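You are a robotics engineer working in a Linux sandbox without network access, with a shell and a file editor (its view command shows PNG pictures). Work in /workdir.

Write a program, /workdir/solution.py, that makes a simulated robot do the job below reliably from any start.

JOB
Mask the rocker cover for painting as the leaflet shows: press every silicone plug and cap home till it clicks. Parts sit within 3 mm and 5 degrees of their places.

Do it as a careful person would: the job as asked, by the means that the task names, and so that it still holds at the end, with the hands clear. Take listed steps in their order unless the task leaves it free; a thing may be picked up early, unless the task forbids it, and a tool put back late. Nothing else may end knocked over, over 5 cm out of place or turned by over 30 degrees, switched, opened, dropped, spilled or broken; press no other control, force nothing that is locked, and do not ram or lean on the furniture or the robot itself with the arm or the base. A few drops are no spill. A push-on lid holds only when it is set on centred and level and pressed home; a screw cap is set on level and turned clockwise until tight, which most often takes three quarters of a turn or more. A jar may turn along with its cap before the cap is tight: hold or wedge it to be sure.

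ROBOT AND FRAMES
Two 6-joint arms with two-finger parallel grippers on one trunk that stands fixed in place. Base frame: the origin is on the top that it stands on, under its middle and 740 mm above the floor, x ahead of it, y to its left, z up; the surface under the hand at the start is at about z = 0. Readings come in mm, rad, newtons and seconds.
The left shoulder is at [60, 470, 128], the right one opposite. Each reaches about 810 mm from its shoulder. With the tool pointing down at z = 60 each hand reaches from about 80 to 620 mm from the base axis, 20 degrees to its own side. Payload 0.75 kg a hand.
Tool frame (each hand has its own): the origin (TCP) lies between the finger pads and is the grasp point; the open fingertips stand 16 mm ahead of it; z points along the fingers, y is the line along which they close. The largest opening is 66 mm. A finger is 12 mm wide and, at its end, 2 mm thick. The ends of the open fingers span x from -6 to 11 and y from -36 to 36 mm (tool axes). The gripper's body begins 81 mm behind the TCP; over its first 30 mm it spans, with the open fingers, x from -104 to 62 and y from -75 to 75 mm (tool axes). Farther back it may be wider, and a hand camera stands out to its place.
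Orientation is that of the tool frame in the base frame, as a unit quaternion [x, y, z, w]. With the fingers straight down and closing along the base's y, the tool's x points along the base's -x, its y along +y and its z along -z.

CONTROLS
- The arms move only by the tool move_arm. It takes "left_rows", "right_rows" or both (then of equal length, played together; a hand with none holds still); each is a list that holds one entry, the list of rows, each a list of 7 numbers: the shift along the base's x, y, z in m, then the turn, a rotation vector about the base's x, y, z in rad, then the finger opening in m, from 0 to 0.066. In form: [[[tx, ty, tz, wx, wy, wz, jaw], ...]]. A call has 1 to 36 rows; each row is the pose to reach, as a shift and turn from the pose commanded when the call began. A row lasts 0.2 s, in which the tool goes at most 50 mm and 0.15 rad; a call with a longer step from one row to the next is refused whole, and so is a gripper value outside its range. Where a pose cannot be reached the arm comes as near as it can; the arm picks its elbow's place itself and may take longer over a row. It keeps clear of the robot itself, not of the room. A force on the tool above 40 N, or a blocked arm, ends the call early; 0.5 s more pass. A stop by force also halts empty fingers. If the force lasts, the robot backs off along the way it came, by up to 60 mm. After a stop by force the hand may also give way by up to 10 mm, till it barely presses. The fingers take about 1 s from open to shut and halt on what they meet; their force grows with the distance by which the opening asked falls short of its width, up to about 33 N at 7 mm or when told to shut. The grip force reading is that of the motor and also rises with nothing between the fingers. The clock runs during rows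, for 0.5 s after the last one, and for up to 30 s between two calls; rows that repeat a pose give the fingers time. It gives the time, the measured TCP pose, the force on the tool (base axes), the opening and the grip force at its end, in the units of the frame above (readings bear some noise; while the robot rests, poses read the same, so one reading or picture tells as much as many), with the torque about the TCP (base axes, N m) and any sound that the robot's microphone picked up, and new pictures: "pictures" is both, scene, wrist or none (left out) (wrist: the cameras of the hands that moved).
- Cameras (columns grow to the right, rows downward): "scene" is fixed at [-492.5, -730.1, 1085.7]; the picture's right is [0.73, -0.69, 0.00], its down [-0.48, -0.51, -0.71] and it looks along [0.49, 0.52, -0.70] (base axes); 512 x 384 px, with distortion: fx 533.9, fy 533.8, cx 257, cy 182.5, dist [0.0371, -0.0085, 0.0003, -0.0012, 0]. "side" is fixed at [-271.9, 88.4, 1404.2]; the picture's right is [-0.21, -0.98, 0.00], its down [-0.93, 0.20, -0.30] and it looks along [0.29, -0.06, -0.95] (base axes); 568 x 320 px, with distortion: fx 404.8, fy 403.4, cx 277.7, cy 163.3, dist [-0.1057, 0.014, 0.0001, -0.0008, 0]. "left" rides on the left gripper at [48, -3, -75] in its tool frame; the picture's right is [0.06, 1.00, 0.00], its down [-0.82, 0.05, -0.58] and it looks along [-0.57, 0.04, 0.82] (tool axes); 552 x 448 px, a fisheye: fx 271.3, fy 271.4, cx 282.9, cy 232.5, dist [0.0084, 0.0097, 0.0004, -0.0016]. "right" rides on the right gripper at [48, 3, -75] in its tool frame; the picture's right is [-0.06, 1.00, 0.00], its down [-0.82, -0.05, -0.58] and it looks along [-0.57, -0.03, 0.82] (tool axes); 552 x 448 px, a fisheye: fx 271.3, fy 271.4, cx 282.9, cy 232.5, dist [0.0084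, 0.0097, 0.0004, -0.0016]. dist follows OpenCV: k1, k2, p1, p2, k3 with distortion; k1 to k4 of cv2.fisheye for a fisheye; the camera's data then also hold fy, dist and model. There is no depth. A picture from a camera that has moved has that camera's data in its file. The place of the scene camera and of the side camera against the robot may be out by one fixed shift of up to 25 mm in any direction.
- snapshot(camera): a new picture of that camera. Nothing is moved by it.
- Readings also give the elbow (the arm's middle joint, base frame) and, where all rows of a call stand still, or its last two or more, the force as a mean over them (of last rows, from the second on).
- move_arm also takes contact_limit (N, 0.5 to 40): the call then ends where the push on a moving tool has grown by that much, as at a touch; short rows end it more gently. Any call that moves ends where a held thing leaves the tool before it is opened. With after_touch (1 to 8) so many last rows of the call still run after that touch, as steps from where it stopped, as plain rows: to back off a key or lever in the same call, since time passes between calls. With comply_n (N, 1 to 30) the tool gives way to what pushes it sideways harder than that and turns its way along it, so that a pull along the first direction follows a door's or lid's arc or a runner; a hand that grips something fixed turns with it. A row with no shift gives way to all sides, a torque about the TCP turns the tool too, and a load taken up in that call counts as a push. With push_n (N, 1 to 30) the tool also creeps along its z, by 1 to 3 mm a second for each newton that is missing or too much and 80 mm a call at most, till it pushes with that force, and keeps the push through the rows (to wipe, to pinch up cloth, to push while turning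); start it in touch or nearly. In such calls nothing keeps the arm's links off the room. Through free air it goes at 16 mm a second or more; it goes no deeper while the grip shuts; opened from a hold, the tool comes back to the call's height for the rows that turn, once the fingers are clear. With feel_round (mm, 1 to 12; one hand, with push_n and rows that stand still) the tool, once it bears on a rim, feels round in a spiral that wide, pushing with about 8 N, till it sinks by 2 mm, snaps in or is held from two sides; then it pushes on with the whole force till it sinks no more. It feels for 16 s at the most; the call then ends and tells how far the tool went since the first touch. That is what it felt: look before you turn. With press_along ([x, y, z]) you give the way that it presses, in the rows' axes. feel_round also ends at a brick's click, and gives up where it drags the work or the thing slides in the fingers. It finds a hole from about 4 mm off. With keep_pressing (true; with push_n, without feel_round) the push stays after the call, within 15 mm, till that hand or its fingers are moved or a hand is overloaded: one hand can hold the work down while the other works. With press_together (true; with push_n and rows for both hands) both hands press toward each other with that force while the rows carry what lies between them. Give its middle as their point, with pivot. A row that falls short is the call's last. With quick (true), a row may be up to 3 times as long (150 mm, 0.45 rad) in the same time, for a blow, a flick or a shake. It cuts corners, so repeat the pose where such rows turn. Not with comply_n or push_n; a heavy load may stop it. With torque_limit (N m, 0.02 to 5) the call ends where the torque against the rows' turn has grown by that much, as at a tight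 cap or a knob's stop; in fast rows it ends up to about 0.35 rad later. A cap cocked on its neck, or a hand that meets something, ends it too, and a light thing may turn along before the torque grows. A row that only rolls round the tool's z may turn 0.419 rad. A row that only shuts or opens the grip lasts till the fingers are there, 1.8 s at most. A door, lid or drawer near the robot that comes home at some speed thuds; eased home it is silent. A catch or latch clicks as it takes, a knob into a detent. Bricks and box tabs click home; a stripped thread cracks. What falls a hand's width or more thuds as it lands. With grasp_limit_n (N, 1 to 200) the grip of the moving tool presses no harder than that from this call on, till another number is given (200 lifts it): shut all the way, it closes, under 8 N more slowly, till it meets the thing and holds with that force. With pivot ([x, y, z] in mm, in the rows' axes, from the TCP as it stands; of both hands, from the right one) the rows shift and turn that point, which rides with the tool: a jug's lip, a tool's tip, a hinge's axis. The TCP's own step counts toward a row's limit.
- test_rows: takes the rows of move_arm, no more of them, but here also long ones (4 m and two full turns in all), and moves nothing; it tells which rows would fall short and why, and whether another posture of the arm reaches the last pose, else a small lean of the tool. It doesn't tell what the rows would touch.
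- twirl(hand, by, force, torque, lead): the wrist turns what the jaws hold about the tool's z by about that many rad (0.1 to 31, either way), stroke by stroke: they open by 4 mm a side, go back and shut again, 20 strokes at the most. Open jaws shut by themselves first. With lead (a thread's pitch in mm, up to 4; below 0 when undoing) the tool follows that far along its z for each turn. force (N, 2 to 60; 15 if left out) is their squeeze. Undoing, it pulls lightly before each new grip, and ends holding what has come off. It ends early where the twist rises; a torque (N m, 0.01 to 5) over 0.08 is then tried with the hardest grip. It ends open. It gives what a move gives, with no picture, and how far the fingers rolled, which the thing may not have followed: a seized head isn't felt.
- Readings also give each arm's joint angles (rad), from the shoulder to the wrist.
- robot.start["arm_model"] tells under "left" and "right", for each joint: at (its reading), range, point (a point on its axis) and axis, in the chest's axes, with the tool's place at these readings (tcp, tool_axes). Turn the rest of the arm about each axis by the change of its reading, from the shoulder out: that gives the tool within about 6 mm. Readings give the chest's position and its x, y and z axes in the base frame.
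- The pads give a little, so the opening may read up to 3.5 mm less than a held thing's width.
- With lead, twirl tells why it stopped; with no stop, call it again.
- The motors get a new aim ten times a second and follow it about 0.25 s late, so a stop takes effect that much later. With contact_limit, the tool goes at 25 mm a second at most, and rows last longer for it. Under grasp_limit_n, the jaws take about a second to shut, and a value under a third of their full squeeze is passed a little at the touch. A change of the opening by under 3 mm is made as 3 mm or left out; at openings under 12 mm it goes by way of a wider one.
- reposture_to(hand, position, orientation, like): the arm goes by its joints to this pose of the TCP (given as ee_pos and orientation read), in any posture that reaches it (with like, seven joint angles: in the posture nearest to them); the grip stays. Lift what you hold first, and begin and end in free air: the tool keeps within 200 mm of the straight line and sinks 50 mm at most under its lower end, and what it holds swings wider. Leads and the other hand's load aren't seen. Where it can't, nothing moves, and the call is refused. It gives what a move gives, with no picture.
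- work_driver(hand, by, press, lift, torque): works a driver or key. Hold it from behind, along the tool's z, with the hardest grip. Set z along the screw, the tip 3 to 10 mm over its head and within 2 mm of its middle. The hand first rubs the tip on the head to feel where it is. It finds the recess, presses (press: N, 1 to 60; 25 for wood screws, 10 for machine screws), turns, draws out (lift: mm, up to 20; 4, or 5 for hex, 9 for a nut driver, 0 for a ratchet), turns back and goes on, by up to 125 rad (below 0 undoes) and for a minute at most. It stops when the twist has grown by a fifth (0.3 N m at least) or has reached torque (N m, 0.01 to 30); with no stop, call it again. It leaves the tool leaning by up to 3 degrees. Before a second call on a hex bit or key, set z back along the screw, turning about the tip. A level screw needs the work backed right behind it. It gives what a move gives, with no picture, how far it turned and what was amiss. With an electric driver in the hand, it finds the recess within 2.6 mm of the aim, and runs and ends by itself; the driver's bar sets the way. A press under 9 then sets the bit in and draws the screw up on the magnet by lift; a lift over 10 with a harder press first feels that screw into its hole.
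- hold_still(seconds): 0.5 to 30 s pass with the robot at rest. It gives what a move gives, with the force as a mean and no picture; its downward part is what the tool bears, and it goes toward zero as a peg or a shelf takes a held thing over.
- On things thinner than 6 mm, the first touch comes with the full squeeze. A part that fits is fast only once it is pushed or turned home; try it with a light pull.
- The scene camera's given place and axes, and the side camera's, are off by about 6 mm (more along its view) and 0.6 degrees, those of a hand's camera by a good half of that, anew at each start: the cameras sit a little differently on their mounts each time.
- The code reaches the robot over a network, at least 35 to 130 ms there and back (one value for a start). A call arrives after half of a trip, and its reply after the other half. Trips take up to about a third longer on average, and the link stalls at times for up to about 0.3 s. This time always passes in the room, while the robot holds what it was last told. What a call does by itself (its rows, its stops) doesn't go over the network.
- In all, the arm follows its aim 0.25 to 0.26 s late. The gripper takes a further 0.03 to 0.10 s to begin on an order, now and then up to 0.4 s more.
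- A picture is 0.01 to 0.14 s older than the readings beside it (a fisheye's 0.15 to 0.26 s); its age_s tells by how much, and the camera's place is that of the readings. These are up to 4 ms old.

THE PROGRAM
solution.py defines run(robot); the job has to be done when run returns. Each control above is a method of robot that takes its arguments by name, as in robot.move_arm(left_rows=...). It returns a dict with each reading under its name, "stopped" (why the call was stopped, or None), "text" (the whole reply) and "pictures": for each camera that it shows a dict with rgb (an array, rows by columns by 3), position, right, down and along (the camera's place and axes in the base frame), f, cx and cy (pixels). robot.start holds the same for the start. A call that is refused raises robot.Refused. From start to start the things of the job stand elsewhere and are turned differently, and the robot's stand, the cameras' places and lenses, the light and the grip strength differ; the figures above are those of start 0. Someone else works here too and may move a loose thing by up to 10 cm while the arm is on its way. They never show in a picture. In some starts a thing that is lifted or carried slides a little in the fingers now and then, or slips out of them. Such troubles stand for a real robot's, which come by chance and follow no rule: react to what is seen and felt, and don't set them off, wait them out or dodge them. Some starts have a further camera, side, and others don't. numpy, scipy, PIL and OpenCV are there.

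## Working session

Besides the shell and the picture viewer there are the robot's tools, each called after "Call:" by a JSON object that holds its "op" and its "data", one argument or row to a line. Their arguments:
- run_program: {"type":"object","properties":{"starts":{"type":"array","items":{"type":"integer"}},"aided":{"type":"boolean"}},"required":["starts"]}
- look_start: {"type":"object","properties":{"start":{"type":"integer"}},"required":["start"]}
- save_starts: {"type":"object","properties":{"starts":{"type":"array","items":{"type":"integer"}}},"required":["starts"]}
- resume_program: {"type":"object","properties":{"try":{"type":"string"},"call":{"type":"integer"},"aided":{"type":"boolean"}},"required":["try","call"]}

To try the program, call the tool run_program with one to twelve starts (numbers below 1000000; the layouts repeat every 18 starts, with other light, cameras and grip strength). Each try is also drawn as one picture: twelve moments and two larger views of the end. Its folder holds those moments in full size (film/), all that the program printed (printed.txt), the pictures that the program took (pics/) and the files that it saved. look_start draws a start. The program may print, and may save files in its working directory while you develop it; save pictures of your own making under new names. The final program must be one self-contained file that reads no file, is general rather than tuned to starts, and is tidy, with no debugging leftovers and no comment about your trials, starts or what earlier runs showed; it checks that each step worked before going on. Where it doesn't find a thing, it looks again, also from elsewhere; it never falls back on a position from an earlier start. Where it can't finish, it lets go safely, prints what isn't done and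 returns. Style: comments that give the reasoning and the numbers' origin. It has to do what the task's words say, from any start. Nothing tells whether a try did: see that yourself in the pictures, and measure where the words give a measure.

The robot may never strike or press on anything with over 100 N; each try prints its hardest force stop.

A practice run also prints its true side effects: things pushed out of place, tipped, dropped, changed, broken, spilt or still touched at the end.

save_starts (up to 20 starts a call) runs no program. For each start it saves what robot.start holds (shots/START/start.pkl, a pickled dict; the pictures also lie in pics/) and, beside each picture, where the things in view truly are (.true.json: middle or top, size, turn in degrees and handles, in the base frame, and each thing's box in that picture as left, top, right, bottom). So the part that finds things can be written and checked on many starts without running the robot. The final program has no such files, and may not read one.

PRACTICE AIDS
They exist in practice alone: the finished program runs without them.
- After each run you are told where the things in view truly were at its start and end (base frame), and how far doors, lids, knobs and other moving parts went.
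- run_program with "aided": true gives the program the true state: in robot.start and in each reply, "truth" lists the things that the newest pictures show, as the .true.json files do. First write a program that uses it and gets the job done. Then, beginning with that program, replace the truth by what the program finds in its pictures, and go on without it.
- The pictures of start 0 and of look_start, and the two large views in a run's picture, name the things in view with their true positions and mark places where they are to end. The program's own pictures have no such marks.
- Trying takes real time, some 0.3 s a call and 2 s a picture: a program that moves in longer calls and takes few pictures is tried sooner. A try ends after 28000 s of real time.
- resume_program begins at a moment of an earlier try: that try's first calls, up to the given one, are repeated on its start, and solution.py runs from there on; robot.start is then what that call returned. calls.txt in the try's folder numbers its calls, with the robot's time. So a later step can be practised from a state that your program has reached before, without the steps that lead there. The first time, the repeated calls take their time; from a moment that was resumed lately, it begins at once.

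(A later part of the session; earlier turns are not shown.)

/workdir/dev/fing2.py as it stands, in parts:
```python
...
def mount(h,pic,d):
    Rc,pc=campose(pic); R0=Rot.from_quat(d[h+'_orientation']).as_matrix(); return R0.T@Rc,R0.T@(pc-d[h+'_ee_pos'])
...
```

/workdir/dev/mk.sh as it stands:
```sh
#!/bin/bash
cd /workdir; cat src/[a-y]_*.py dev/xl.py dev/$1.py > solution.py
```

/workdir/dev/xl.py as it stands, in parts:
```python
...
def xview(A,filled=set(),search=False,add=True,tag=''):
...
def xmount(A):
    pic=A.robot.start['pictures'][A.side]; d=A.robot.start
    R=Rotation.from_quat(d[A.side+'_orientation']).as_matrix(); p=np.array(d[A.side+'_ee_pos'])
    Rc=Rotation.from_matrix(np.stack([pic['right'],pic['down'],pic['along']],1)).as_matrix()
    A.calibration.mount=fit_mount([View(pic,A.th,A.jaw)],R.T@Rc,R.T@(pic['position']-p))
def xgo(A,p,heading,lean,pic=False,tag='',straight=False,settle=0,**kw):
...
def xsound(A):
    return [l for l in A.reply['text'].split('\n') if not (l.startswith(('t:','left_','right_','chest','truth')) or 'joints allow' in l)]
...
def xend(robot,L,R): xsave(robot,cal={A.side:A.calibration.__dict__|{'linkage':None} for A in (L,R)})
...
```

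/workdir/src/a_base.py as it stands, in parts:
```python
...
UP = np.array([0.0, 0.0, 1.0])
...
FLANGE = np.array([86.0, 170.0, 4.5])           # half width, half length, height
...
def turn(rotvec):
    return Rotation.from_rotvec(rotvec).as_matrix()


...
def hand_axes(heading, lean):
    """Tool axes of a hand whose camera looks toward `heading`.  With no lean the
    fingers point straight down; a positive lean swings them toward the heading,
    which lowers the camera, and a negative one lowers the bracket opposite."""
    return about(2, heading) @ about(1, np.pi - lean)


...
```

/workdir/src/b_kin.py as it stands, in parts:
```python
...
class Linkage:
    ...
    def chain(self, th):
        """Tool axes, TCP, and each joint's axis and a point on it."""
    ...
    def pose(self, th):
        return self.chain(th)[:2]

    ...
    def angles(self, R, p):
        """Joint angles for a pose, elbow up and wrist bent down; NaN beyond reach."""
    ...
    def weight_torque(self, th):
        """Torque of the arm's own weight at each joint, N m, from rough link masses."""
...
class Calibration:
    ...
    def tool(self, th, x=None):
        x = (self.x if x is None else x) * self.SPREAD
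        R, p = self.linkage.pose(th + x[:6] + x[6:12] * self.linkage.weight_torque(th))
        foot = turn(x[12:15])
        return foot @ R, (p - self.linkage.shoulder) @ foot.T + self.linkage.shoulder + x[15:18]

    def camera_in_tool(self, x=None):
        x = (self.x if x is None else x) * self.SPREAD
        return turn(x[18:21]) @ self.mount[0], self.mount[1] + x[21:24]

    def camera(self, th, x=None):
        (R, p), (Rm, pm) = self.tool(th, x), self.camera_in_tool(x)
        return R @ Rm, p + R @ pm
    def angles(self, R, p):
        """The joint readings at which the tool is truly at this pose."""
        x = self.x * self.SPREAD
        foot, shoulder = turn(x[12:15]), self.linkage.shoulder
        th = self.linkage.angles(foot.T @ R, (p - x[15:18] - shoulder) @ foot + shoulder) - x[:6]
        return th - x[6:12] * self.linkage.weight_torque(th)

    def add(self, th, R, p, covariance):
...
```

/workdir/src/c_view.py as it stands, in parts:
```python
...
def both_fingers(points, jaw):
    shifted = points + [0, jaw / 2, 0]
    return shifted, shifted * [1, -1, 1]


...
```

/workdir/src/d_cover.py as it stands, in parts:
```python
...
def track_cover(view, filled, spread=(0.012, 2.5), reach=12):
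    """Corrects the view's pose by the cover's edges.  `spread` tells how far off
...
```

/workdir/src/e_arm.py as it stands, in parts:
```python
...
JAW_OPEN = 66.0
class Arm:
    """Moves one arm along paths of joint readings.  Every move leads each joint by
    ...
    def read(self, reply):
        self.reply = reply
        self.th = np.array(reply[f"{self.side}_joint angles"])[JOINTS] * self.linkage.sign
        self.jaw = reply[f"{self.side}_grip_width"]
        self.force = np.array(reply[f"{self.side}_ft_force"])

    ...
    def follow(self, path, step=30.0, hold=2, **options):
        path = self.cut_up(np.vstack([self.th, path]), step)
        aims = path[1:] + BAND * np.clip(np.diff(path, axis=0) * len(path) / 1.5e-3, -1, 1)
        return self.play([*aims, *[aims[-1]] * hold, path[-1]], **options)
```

View /workdir/v/a.png

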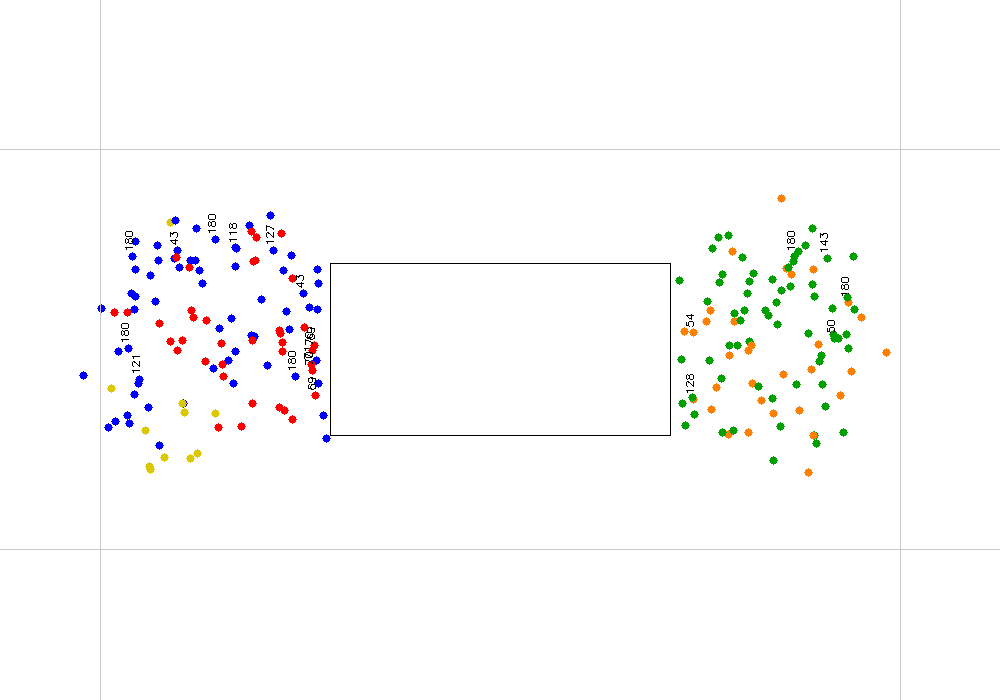

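```bash
cd /workdir; python - <<'EOF'
s=open('src/b_kin.py').read()
s=s.replace('''        R, p = self.linkage.pose(th + x[:6] + x[6:12] * self.linkage.weight_torque(th))
        foot = turn(x[12:15])
        return foot @ R, (p - self.linkage.shoulder) @ foot.T + self.linkage.shoulder + x[15:18]
''','''        R, p = self.linkage.pose(th + x[:6] + x[6:12] * self.linkage.weight_torque(th))
        foot = turn(x[12:15])
        return foot @ R, (p - self.linkage.shoulder) @ foot.T + self.linkage.shoulder + x[15:18]

    def shoulder(self):
        return self.linkage.shoulder + (self.x * self.SPREAD)[15:18]

    def elbow(self, th):
        return self.linkage.chain(th)[3][..., 2, :] - self.linkage.shoulder + self.shoulder()
''')
open('src/b_kin.py','w').write(s)
EOF
cat > src/f_world.py <<'EOF'
# ---------------------------------------------------------------------------
# Room to move.  The cover and the boards slide at a few newtons, too little for
# a force stop, so every motion is checked against a map beforehand.
# ---------------------------------------------------------------------------
# The hand behind the fingers as boxes in the tool frame, from side pictures and from
# the data sheet: camera (two), finger rail, bracket opposite the camera (two), wrist.
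HAND_BOXES = (((20, -13, -98), (53, 13, -72)), ((20, -13, -98), (63, 13, -82)),
              ((-16, -76, -104), (16, 76, -75)),
              ((-106, -24, -140), (-20, 24, -97)), ((-85, -22, -97), (-60, 22, -87)),
              ((-35, -28, -225), (25, 28, -104)))
# A finger's cross-sections: z, then from x to x and from y to y (outward from its tip).
FINGER_SECTIONS = np.array([[17.5, -3.5, 7.5, 0, 2.2], [-35, -22, 18, 5, 25],
                            [-48, -27, 28, 6.5, 27], [-75, -22, 20, 6.5, 30]])
ARM_RADIUS = 30.0


def corners(low, high):
    return np.array(list(itertools.product(*zip(low, high))), float)


def box_surface(low, high, spacing):
    axes = [np.linspace(a, b, int(np.ceil((b - a) / spacing)) + 1) for a, b in zip(low, high)]
    grid = np.stack(np.meshgrid(*axes), -1).reshape(-1, 3)
    return grid[((grid == low) | (grid == high)).any(1)]


def finger_surface():
    """Points on one finger, dense at its tip, where the obstacles are small."""
    points = []
    for z in (17.5, 15, 12, 8, 3, -3, -10, -18, -26, -35, -48, -62):
        x0, x1, y0, y1 = (np.interp(-z, -FINGER_SECTIONS[:, 0], c) for c in FINGER_SECTIONS.T[1:])
        ring = box_surface((x0, y0, z), (x1, y1, z), 2.8 + 0.15 * (17.5 - z))
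        points.append(ring[np.isin(ring[:, 0], (x0, x1)) | np.isin(ring[:, 1], (y0, y1))])
    return np.concatenate(points)


HAND_POINTS = np.concatenate([box_surface(low, high, 15) for low, high in HAND_BOXES])
FINGER_POINTS = finger_surface()


def circle(centre, radius, count=16):
    a = np.arange(count) * 2 * np.pi / count
    return np.asarray(centre, float) + radius * np.c_[np.cos(a), np.sin(a), 0 * a]


def placed(points, R, p):
    """Points of the tool frame, for each of many poses."""
    return points @ np.swapaxes(R, -1, -2) + p[..., None, :]


class Terrain:
    """The height of whatever stands on the bench, on a grid of 1 mm.  What is clear
    on such a map is also clear all the way up, so the hands come and go from above."""
    CORNER, CELLS = np.array([-480, -700]), np.array([1000, 1400])

    def __init__(self, solids):
        height = np.zeros(self.CELLS[::-1], np.float32)
        for points in sorted(solids, key=lambda s: s[:, 2].max()):
            outline = cv2.convexHull(np.round(points[:, :2] - self.CORNER).astype(np.int32))
            cv2.fillConvexPoly(height, outline, float(points[:, 2].max()))
        self.maps = {0: height}

    def height(self, points, margin=0):
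        """The greatest height within `margin` mm of each point."""
        if margin not in self.maps:
            radius = min(margin, 4)
            disc = cv2.getStructuringElement(cv2.MORPH_ELLIPSE, (2 * radius + 1,) * 2)
            self.maps[margin] = cv2.dilate(self.maps[0], disc, iterations=margin // radius)
        cells = np.clip((points[..., :2] - self.CORNER + 0.5).astype(int), 0, self.CELLS - 1)
        return self.maps[margin][cells[..., 1], cells[..., 0]]

    def gap(self, points, margin):
        return (points[..., 2] - self.height(points, margin)).min(-1)

    def finger_gap(self, R, p, jaw, margin):
        return self.gap(placed(np.concatenate(both_fingers(FINGER_POINTS, jaw)), R, p), margin)

    def hand_gap(self, R, p):
        return self.gap(placed(HAND_POINTS, R, p), 12)

    def travel_gap(self, arm, th):
        """Room under the whole arm beyond what a quick move needs: it strays by up
        to 15 mm, and a held part stands out up to 30 mm from the fingertips."""
        R, p = arm.calibration.tool(th)
        hand = np.concatenate([HAND_POINTS[::4], *both_fingers(FINGER_POINTS[::8], JAW_OPEN)])
        tips = placed(np.array([[x, y, 16.0] for x in (-8, 12) for y in (-25, 0, 25)]), R, p)
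        t = np.linspace(0, 1, 8)[:, None]
        forearm = arm.calibration.elbow(th)[..., None, :] * t + (p - R[..., 2] * arm.linkage.hand)[..., None, :] * (1 - t)
        return np.minimum.reduce([self.gap(placed(hand, R, p), 28) - 15, self.gap(tips, 28) - 45,
                                  self.gap(forearm, 44) - ARM_RADIUS - 15])


def arm_solids(arm, th):
    """The hand and the links of an arm that is in the other's way."""
    R, p = arm.calibration.tool(th)
    fingers = np.concatenate(both_fingers(FINGER_POINTS, JAW_OPEN))
    solids = [placed(points, R, p) for points in [fingers] + [corners(*box) for box in HAND_BOXES]]
    joints = (p - R[:, 2] * arm.linkage.hand, arm.calibration.elbow(th), arm.calibration.shoulder())
    for a, b in zip(joints, joints[1:]):
        solids.append(np.r_[circle(a, ARM_RADIUS), circle(b, ARM_RADIUS)] + ARM_RADIUS * UP)
    return solids


def strain(arm, th):
    """How awkward postures are: 0 for easy ones, infinite for those that won't do.
    Near a straight wrist or elbow, small errors of the aim swing the joints widely."""
    limits = arm.linkage.limits
    room = np.minimum(th - limits[:, 0], limits[:, 1] - th).min(-1) - 0.08
    wrist, elbow = th[..., 4] - 0.22, th[..., 2] - 0.5
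    with np.errstate(invalid="ignore"):
        cost = sum(np.maximum(0, 1 - margin / 0.35) ** 2 for margin in (room, wrist, elbow))
        return np.where(np.minimum.reduce([room, wrist, elbow]) > 0, cost, np.inf)


def way_up(arm, terrain, R, p):
    """Joint angles from this pose straight up to where the arm may travel, or None."""
    th = arm.calibration.angles(R, p + np.arange(0, 200, 10.0)[:, None] * UP)
    reached = np.logical_and.accumulate(np.isfinite(strain(arm, th)))
    free = np.flatnonzero(terrain.travel_gap(arm, th[reached]) > 2) if reached[0] else []
    return th[:free[0] + 1] if len(free) else None


def route(arm, terrain, start, goal):
    """A clear path between two postures, straight in the joints or by way of a third."""
    t = np.linspace(0, 1, 20)[1:-1, None]
    least = min(0, terrain.travel_gap(arm, np.array([start, goal])).min() - 3)
    random = np.random.default_rng(0)
    for spread in (0, 0.1, 0.2, 0.3, 0.5, 0.5, 0.7):
        noise = random.normal(0, spread, (60 if spread else 1, 6)) * [1, 1, 1, 0.7, 1, 1.5]
        vias = (start + goal) / 2 + noise - [0, spread, 0, 0, 0, 0]      # leaning back lifts the hand
        vias = vias[np.isfinite(strain(arm, vias))][:, None]
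        if len(vias):
            paths = np.concatenate([start + t * (vias - start), vias, vias + t * (goal - vias)], 1)
            clear = paths[terrain.travel_gap(arm, paths).min(1) >= least]
            if len(clear):
                length = np.linalg.norm(np.diff(arm.linkage.pose(clear)[1], axis=1), axis=-1).sum(1)
                return np.array([clear[length.argmin(), len(t)], goal])
    return None
EOF
cat > dev/e12.py <<'EOF'
def solids0(arms,me):
    S=[corners(-FLANGE*[1,1,0],FLANGE),corners([-80,-160,0],[80,160,70]),corners([-200,-450,0],[200,450,45])]
    for z in range(0,271,15): S.append(corners([100+0.7*z,-330,0],[420,330,z+15]))
    for A in arms: S+= [circle(A.calibration.shoulder()*[1,1,0]+[0,0,170],70)]
    mid=me.calibration.shoulder()*[1,1,0]-me.linkage.shoulder*[1,1,0]
    S+=[circle(mid+[0,0,600],45)]
    for A in arms:
        if A is not me: S+=arm_solids(A,A.th)
    return S
def aim_camera(A,target,heading,lean,distance,bearing=8):
    R=hand_axes(heading*D,lean*D); ray=np.array([-np.sin(bearing*D),0,np.cos(bearing*D)])
    return R,np.array(target,float)-R@(A.calibration.mount[1]+distance*ray)
def run(robot):
    L=Arm(robot,'left'); R=Arm(robot,'right'); COV={}
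    try:
        for A,s in ((R,-1),(L,1)):
            xmount(A); xgo(A,[280,420*s,250],0,0,straight=True,hold=0)
        for A,s in ((L,1),(R,-1)):
            other=R if A is L else L
            for p,h,l in (([260,130,190],-70,0),([230,60,200],-20,0),([300,100,200],-90,10),([200,130,190],-90,0)):
                xgo(A,np.array(p)*[1,s,1],h*s,l,pic=True,tag='first'); v=xview(A,search=True,tag='first',add=False)
                if v.tracked and not A.calibration.sightings: A.calibration.add(v.th,v.R,v.p,track_cover(v,set()))
            if A is L: R.calibration.x[15:17]=L.calibration.x[15:17]
            T=Terrain(solids0((L,R),A))
            poses=[(hand_axes(h*s*D,l*D),np.array(p)*[1,s,1.]) for p,h,l in (((0,100,140),-70,0),((-10,100,130),-90,-25),((0,70,130),-120,10),((0,0,130),-70,35),((0,60,130),-20,0),((0,110,120),20,-20))]
            poses+=[aim_camera(A,np.array(p)*[1,s,1],h*s,l,240) for p,h,l in (((90,290,0),0,0),((0,290,0),0,0),((-90,290,0),0,-10),((0,380,0),-80,0),((0,290,0),-80,0),((0,200,0),-80,0),((150,60,0),-10,25))]
            for k,(Rm,p) in enumerate(poses):
                th=A.calibration.angles(Rm,p); t0=time.time()
                way=route(A,T,A.th,th) if np.isfinite(strain(A,th)) else None
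                print('pose',k,th,strain(A,th),T.travel_gap(A,th) if np.isfinite(th).all() else None,None if way is None else np.abs(way[0]-(A.th+th)/2).max(),'%.2f'%(time.time()-t0))
                if way is None: continue
                ok=A.follow(way,pictures='wrist')
                if not ok: print('NOT OK',xsound(A)); continue
                xview(A,search=len(A.calibration.sightings)<2,tag='cal' if k<6 else 'survey')
            th=A.linkage.angles(hand_axes(0,0),np.array([280,420.*s,250])); A.follow(route(A,T,A.th,th),hold=0)
    finally:
        xend(robot,L,R)
EOF
dev/mk.sh e12
```

```text
(no output)
```

Call:
{"op": "run_program", "data": {
  "starts": [0,3,10,13],
  "aided": true
}}

```text
start 0: the program ran to its end; ended at 106 s after 39 calls; force stops 1, the hardest at 40 N; side effects: none; picture: runs/015_start0/film.png
truly, at the start (base frame, mm): yellow filler plug middle [85.0, 337.0, 28.0], turned 65.0 degrees; red well plug middle [139.0, 182.0, 12.0], turned 165.0 degrees; red well plug middle [165.0, 347.0, 28.0], turned -156.0 degrees; red well plug middle [175.0, 250.0, 28.0], turned -80.0 degrees; blue thread plug middle [217.0, 345.0, 27.0], turned -80.0 degrees; blue thread plug middle [284.0, 231.0, 6.0], turned -59.0 degrees; blue thread plug middle [180.0, 303.0, 18.0], turned -14.0 degrees; blue thread plug middle [276.0, 310.0, 6.0], turned -158.0 degrees; orange stub cap middle [140.0, -262.0, 21.0], turned -1.0 degrees; orange stub cap middle [94.0, -271.0, 21.0], turned -27.0 degrees; green stud cap middle [172.0, -190.0, 9.0], turned 47.0 degrees; green stud cap middle [68.0, -335.0, 6.0], turned -137.0 degrees; green stud cap middle [93.0, -215.0, 18.0], turned -154.0 degrees; green stud cap middle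 [228.0, -332.0, 18.0], turned -85.0 degrees; plug board middle [165.0, 281.0, 10.0], turned -80.0 degrees; cap board middle [165.0, -273.0, 11.0], turned -90.0 degrees
truly, at the end (base frame, mm): yellow filler plug middle [85.0, 337.0, 28.0], turned 65.0 degrees; red well plug middle [139.0, 182.0, 12.0], turned 165.0 degrees; red well plug middle [165.0, 347.0, 28.0], turned -156.0 degrees; red well plug middle [175.0, 250.0, 28.0], turned -80.0 degrees; blue thread plug middle [217.0, 345.0, 27.0], turned -80.0 degrees; blue thread plug middle [284.0, 231.0, 6.0], turned -59.0 degrees; blue thread plug middle [180.0, 303.0, 18.0], turned -14.0 degrees; blue thread plug middle [276.0, 310.0, 6.0], turned -158.0 degrees; orange stub cap middle [140.0, -262.0, 21.0], turned -1.0 degrees; orange stub cap middle [94.0, -271.0, 21.0], turned -27.0 degrees; green stud cap middle [172.0, -190.0, 9.0], turned 47.0 degrees; green stud cap middle [68.0, -335.0, 6.0], turned -137.0 degrees; green stud cap middle [93.0, -215.0, 18.0], turned -154.0 degrees; green stud cap middle [228.0, -332.0, 18.0], turned -85.0 degrees; plug board middle [165.0, 281.0, 10.0], turned -80.0 degrees; cap board middle [165.0, -273.0, 11.0], turned -90.0 degrees
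 ['hardest press of base, trunk or arm so far: 46 N', 'stops so far: 4, the hardest at 40 N']
view first no cover False None
pose 0 [ 1.28  0.09  1.75 -0.    1.3   0.05] 0.0 8.999999999999886 0.0 0.14
view cal (280, 322) [-0.02 -0.19 -0.19] [ 0.45 -0.55  0.94]
pose 1 [ 1.35  0.38  1.45 -0.09  1.74 -0.22] 0.0 -2.8818664441190123 0.0 0.00
NOT OK ["right hand out of reach, approached as far as the arm can: row 6 (row 6: the arm would meet the robot's body; short by 3.0 mm and 0.087 rad)", 'hardest press of base, trunk or arm so far: 46 N', 'stops so far: 4, the hardest at 40 N']
pose 2 [ 1.23  0.13  1.76  0.15  1.15 -0.92] 0.0 -2.8406983373347146 0.11542719602650586 0.04
NOT OK ["right hand out of reach, approached as far as the arm can: row 1 (row 1: the arm would meet the robot's body; short by 4.0 mm and 0.105 rad)", 'hardest press of base, trunk or arm so far: 46 N', 'stops so far: 4, the hardest at 40 N']
pose 3 [ 1.37  0.1   1.92 -0.17  0.53  0.27] 0.012815847234834093 -4.989346047462362 0.22708856621085938 0.05
NOT OK ["right hand out of reach, approached as far as the arm can: row 12 (row 12: the arm would meet the robot's body; short by 13.0 mm and 0.105 rad)", 'hardest press of base, trunk or arm so far: 46 N', 'stops so far: 4, the hardest at 40 N']
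pose 4 [1.3  0.23 1.61 0.   1.31 0.95] 0.0 -0.9999954257174863 0.0 0.00
view cal (267, 295) [-0.18  0.03 -0.24] [-1.15  1.04 -0.29]
pose 5 [1.08 0.1  1.85 0.37 1.25 1.3 ] 0.0 -12.765839136848285 0.0 0.00
view cal (270, 295) [ 0.37 -0.46 -0.06] [-1.26  0.25 -0.11]
pose 6 [ 0.65 -0.26  2.07  0.01  1.34  0.64] 0.0 42.666295880427356 0.0 0.00
view survey (34, 46) [-0.33 -0.23  0.14] [-0.49 -1.13  1.97]
pose 7 [ 0.92 -0.48  2.25  0.01  1.37  0.91] 0.0 57.666937973341334 0.0 0.00
view survey (144, 162) [-0.44  0.15  0.13] [0.27 0.31 0.75]
pose 8 [ 1.03 -0.53  2.32  0.16  1.45  1.  ] 0.0 51.35787903914911 0.0 0.00
view survey (93, 108) [-0.29 -0.13 -0.1 ] [-0.39 -0.75  0.22]
pose 9 [ 0.68 -0.7   2.39  0.01  1.46 -0.73] 0.0 57.66619856889483 0.0 0.00
view survey (315, 410) [0.21 0.18 0.02] [-0.   -1.09  0.25]
pose 10 [ 1.01 -0.44  2.23  0.01  1.36 -0.4 ] 0.0 57.66591373354851 0.0 0.00
view survey (344, 411) [-0.02  0.01  0.11] [-0.46  0.    0.13]
pose 11 [ 1.17 -0.17  1.99  0.01  1.33 -0.24] 0.0 32.66639903375295 0.0 0.00
view survey (329, 392) [0.09 0.04 0.11] [0.   0.1  0.42]
pose 12 [ 1.25  0.15  1.7  -0.42  1.11  1.22] 0.0 20.27442614222676 0.0 0.00
view survey (34, 48) [0.07 0.11 0.11] [-0.78  0.64  0.35]

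start 3: the program crashed; ended at 9 s after 3 calls; force stops 0; side effects: none; picture: runs/015_start3/film.png
truly, at the start (base frame, mm): yellow filler plug middle [231.0, 379.0, 16.0], turned -2.0 degrees; red well plug middle [216.0, 238.0, 28.0], turned -90.0 degrees; red well plug middle [279.0, 308.0, 28.0], turned -90.0 degrees; red well plug middle [279.0, 238.0, 28.0], turned -90.0 degrees; blue thread plug middle [361.0, 316.0, 18.0], turned 81.0 degrees; blue thread plug middle [404.0, 220.0, 6.0], turned 13.0 degrees; blue thread plug middle [380.0, 275.0, 15.0], turned -12.0 degrees; blue thread plug middle [350.0, 173.0, 6.0], turned -61.0 degrees; orange stub cap middle [236.0, -262.0, 21.0], turned 171.0 degrees; orange stub cap middle [302.0, -371.0, 9.0], turned 91.0 degrees; green stud cap middle [337.0, -229.0, 18.0], turned 117.0 degrees; green stud cap middle [235.0, -306.0, 18.0], turned 56.0 degrees; green stud cap middle [176.0, -326.0, 18.0], turned 36.0 degrees; green stud cap middle [274.0, -239.0, 18.0], turned 61.0 degrees; masking leaflet middle [507.0, -24.0, 133.0], turned -98.0 degrees; rocker cover middle [270.0, -10.0, 34.0], turned -90.0 degrees
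truly, at the end (base frame, mm): yellow filler plug middle [231.0, 379.0, 16.0], turned -2.0 degrees; red well plug middle [216.0, 238.0, 28.0], turned -90.0 degrees; red well plug middle [279.0, 308.0, 28.0], turned -90.0 degrees; red well plug middle [279.0, 238.0, 28.0], turned -90.0 degrees; blue thread plug middle [361.0, 316.0, 18.0], turned 81.0 degrees; blue thread plug middle [404.0, 220.0, 6.0], turned 13.0 degrees; blue thread plug middle [380.0, 275.0, 15.0], turned -12.0 degrees; blue thread plug middle [350.0, 173.0, 6.0], turned -61.0 degrees; orange stub cap middle [236.0, -262.0, 21.0], turned 171.0 degrees; orange stub cap middle [302.0, -371.0, 9.0], turned 91.0 degrees; green stud cap middle [337.0, -229.0, 18.0], turned 117.0 degrees; green stud cap middle [235.0, -306.0, 18.0], turned 56.0 degrees; green stud cap middle [176.0, -326.0, 18.0], turned 36.0 degrees; green stud cap middle [274.0, -239.0, 18.0], turned 61.0 degrees; rocker cover middle [270.0, -10.0, 34.0], turned -90.0 degrees; plug board middle [274.0, 270.0, 10.0], turned -90.0 degrees
 right t 3.0 to [ 280. -420.  250.] err [2.98 1.41 6.6 ] [ 0.61 -0.13 -0.17] dth [ -5.57   9.55 -29.31  10.    15.17  -1.57] F [6.6 2.6 6.2] w 66.0 None []
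 left t 5.2 to [280. 420. 250.] err [-0.44 -0.38  3.57] [-0.25 -0.33 -0.02] dth [ 0.57 -4.41 -8.62 -3.    6.44  0.57] F [ 5.9 -1.9  4.7] w 66.0 None []
first left t 9.1 to [260. 130. 190.] err [ 0.18  1.84 -7.27] [0.87 0.71 0.12] dth [ 4.29 10.53 10.53 -3.   -1.65  2.56] F [-4.1  7.5 -6.3] w 66.0 None []
view first (282, 399) [ 0.75 -2.95 -2.46] [-270.06    2.34   -0.23]
Traceback (most recent call last):
  File "solution.py", line 859, in run
    xgo(A,np.array(p)*[1,s,1],h*s,l,pic=True,tag='first'); v=xview(A,search=True,tag='first',add=False)
    ~~~^^^^^^^^^^^^^^^^^^^^^^^^^^^^^^^^^^^^^^^^^^^^^^^^^^
  File "solution.py", line 768, in xgo
    assert np.all((th>A.linkage.limits[:,0])&(th<A.linkage.limits[:,1])),th
           ~~~~~~^^^^^^^^^^^^^^^^^^^^^^^^^^^^^^^^^^^^^^^^^^^^^^^^^^^^^^^
AssertionError: [nan nan nan nan nan nan]

start 10: the program ran to its end; ended at 107 s after 39 calls; force stops 1, the hardest at 40 N; side effects: none; picture: runs/015_start10/film.png
truly, at the start (base frame, mm): yellow filler plug middle [116.0, 308.0, 28.0], turned -90.0 degrees; red well plug middle [116.0, 238.0, 28.0], turned -90.0 degrees; red well plug middle [241.0, 198.0, 28.0], turned 61.0 degrees; red well plug middle [186.0, 210.0, 28.0], turned 119.0 degrees; blue thread plug middle [244.0, 340.0, 18.0], turned 164.0 degrees; blue thread plug middle [136.0, 352.0, 6.0], turned 105.0 degrees; blue thread plug middle [294.0, 241.0, 6.0], turned -163.0 degrees; blue thread plug middle [168.0, 255.0, 18.0], turned -138.0 degrees; orange stub cap middle [217.0, -358.0, 13.0], turned -108.0 degrees; orange stub cap middle [174.0, -261.0, 21.0], turned -172.0 degrees; green stud cap middle [263.0, -304.0, 12.0], turned -19.0 degrees; green stud cap middle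 [87.0, -232.0, 18.0], turned 26.0 degrees; green stud cap middle [217.0, -286.0, 18.0], turned -139.0 degrees; green stud cap middle [284.0, -238.0, 6.0], turned 70.0 degrees; masking leaflet middle [424.0, -117.0, 133.0], turned -96.0 degrees; rocker cover middle [170.0, -10.0, 34.0], turned -90.0 degrees
truly, at the end (base frame, mm): yellow filler plug middle [116.0, 308.0, 28.0], turned -90.0 degrees; red well plug middle [116.0, 238.0, 28.0], turned -90.0 degrees; red well plug middle [241.0, 198.0, 28.0], turned 61.0 degrees; red well plug middle [186.0, 210.0, 28.0], turned 119.0 degrees; blue thread plug middle [244.0, 340.0, 18.0], turned 164.0 degrees; blue thread plug middle [136.0, 352.0, 6.0], turned 105.0 degrees; blue thread plug middle [294.0, 241.0, 6.0], turned -163.0 degrees; blue thread plug middle [168.0, 255.0, 18.0], turned -138.0 degrees; orange stub cap middle [217.0, -358.0, 13.0], turned -108.0 degrees; orange stub cap middle [174.0, -261.0, 21.0], turned -172.0 degrees; green stud cap middle [263.0, -304.0, 12.0], turned -19.0 degrees; green stud cap middle [87.0, -232.0, 18.0], turned 26.0 degrees; green stud cap middle [217.0, -286.0, 18.0], turned -139.0 degrees; green stud cap middle [284.0, -238.0, 6.0], turned 70.0 degrees; cap board middle [169.0, -275.0, 11.0], turned -90.0 degrees; plug board middle [174.0, 270.0, 10.0], turned -90.0 degrees
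.6] w 66.1 None ['hardest press of base, trunk or arm so far: 46 N', 'stops so far: 4, the hardest at 40 N']
view first no cover False None
pose 0 [ 1.27  0.1   1.74 -0.    1.3   0.05] 0.0 8.999999999999943 0.0 0.12
view cal (289, 379) [0.84 1.93 3.37] [ 6.3  -3.06  2.5 ]
pose 1 [ 1.35  0.4   1.42 -0.1   1.76 -0.15] 0.0 -2.881866878054481 0.0 0.00
NOT OK ["right hand out of reach, approached as far as the arm can: row 6 (row 6: the arm would meet the robot's body; short by 3.0 mm and 0.087 rad)", 'hardest press of base, trunk or arm so far: 46 N', 'stops so far: 4, the hardest at 40 N']
pose 2 [ 1.25  0.13  1.75  0.1   1.14 -0.83] 0.0 -2.8407117818832006 0.11542719602650586 0.04
NOT OK ["right hand out of reach, approached as far as the arm can: row 1 (row 1: the arm would meet the robot's body; short by 5.0 mm and 0.105 rad)", 'hardest press of base, trunk or arm so far: 46 N', 'stops so far: 4, the hardest at 40 N']
pose 3 [ 1.39  0.12  1.89 -0.3   0.55  0.42] 0.0019281415544055442 -4.98937385003299 0.22708856621085943 0.06
NOT OK ["right hand out of reach, approached as far as the arm can: row 11 (row 11: the arm would meet the robot's body; short by 9.0 mm and 0.07 rad)", 'hardest press of base, trunk or arm so far: 46 N', 'stops so far: 4, the hardest at 40 N']
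pose 4 [ 1.31  0.24  1.59 -0.04  1.31  1.03] 0.0 -1.0000016636855094 0.0 0.00
view cal (255, 290) [-0.07  0.16 -0.1 ] [ 3.13  1.23 -0.25]
pose 5 [1.1  0.11 1.85 0.33 1.25 1.39] 0.0 -12.768588747867227 0.0 0.00
view cal (256, 294) [ 0.31 -0.15 -0.3 ] [-1.54 -0.77 -0.38]
pose 6 [ 0.7  -0.26  2.07 -0.04  1.34  0.76] 0.0 42.09984605884719 0.0 0.00
view survey (36, 52) [-0.37 -0.09  0.08] [-0.61 -1.34  1.56]
pose 7 [ 0.98 -0.47  2.25 -0.04  1.37  1.04] 0.0 57.097271777935646 0.0 0.00
view survey (127, 162) [-0.21  0.18  0.13] [-0.02  0.03 -0.21]
pose 8 [ 1.09 -0.52  2.3   0.12  1.44  1.13] 0.0 51.52605532341647 0.0 0.00
view survey (59, 71) [-0.11 -0.28 -0.12] [-0.5 -0.3  0.3]
pose 9 [ 0.71 -0.72  2.39 -0.04  1.47 -0.62] 0.0 40.097015272070564 0.0 0.00
view survey no cover True (204, 410)
pose 10 [ 1.04 -0.45  2.23 -0.04  1.36 -0.29] 0.0 57.09715029345284 0.0 0.00
view survey (240, 412) [-0.1   0.08 -0.04] [-0.17 -0.69  0.72]
pose 11 [ 1.2  -0.18  1.99 -0.04  1.33 -0.13] 0.0 32.09754317581891 0.0 0.00
view survey (290, 403) [-0.12  0.18 -0.09] [ 0.5  -0.31 -0.1 ]
pose 12 [ 1.28  0.17  1.69 -0.47  1.12  1.33] 0.0 17.98287048375704 0.0 0.00
view survey (35, 50) [-0.12  0.07 -0.  ] [-1.18  0.38 -0.  ]

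start 13: the program crashed; ended at 10 s after 3 calls; force stops 0; side effects: none; picture: runs/015_start13/film.png
truly, at the start (base frame, mm): yellow filler plug middle [266.0, 358.0, 28.0], turned -90.0 degrees; red well plug middle [349.0, 334.0, 28.0], turned -15.0 degrees; red well plug middle [299.0, 228.0, 14.0], turned -120.0 degrees; red well plug middle [412.0, 364.0, 28.0], turned 26.0 degrees; blue thread plug middle [318.0, 422.0, 6.0], turned -54.0 degrees; blue thread plug middle [275.0, 406.0, 6.0], turned 123.0 degrees; blue thread plug middle [224.0, 381.0, 6.0], turned 159.0 degrees; blue thread plug middle [362.0, 231.0, 6.0], turned -61.0 degrees; orange stub cap middle [418.0, -192.0, 9.0], turned -2.0 degrees; orange stub cap middle [259.0, -259.0, 21.0], turned 93.0 degrees; green stud cap middle [441.0, -272.0, 6.0], turned 80.0 degrees; green stud cap middle [376.0, -207.0, 18.0], turned 43.0 degrees; green stud cap middle [335.0, -293.0, 6.0], turned -107.0 degrees; green stud cap middle [272.0, -152.0, 6.0], turned 104.0 degrees; rocker cover middle [320.0, 40.0, 34.0], turned -90.0 degrees; plug board middle [324.0, 320.0, 10.0], turned -90.0 degrees
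truly, at the end (base frame, mm): yellow filler plug middle [266.0, 358.0, 28.0], turned -90.0 degrees; red well plug middle [349.0, 334.0, 28.0], turned -15.0 degrees; red well plug middle [299.0, 228.0, 14.0], turned -120.0 degrees; red well plug middle [412.0, 364.0, 28.0], turned 26.0 degrees; blue thread plug middle [318.0, 422.0, 6.0], turned -54.0 degrees; blue thread plug middle [224.0, 381.0, 6.0], turned 159.0 degrees; blue thread plug middle [362.0, 231.0, 6.0], turned -61.0 degrees; orange stub cap middle [418.0, -192.0, 9.0], turned -2.0 degrees; orange stub cap middle [259.0, -259.0, 21.0], turned 93.0 degrees; green stud cap middle [441.0, -272.0, 6.0], turned 80.0 degrees; green stud cap middle [376.0, -207.0, 18.0], turned 43.0 degrees; green stud cap middle [335.0, -293.0, 6.0], turned -107.0 degrees; green stud cap middle [272.0, -152.0, 6.0], turned 104.0 degrees; rocker cover middle [320.0, 40.0, 34.0], turned -90.0 degrees; plug board middle [324.0, 320.0, 10.0], turned -90.0 degrees; cap board middle [324.0, -224.0, 11.0], turned -86.0 degrees
 right t 3.6 to [ 280. -420.  250.] err [ 1.89 -0.18 10.26] [1.21 0.04 0.14] dth [-20.95   6.77 -39.34  21.    28.98 -20.95] F [5.6 2.3 3.7] w 66.0 None []
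 left t 5.9 to [280. 420. 250.] err [4.   1.69 1.81] [-0.12 -0.01  0.28] dth [ 12.81  11.77 -15.02  -2.     2.66   7.81] F [ 6.8 -1.9  2.7] w 66.0 None []
first left t 9.7 to [260. 130. 190.] err [-5.23 -3.21 -2.94] [ 0.27  0.61 -0.09] dth [-12.02   7.77  -0.4   -7.     2.04  -9.75] F [ 2.6 -5.1  3.1] w 66.0 None []
view first (356, 392) [-0.38  3.34 -3.43] [-311.58  -31.25    3.74]
Traceback (most recent call last):
  File "solution.py", line 859, in run
    xgo(A,np.array(p)*[1,s,1],h*s,l,pic=True,tag='first'); v=xview(A,search=True,tag='first',add=False)
    ~~~^^^^^^^^^^^^^^^^^^^^^^^^^^^^^^^^^^^^^^^^^^^^^^^^^^
  File "solution.py", line 768, in xgo
    assert np.all((th>A.linkage.limits[:,0])&(th<A.linkage.limits[:,1])),th
           ~~~~~~^^^^^^^^^^^^^^^^^^^^^^^^^^^^^^^^^^^^^^^^^^^^^^^^^^^^^^^
AssertionError: [nan nan nan nan nan nan]
```

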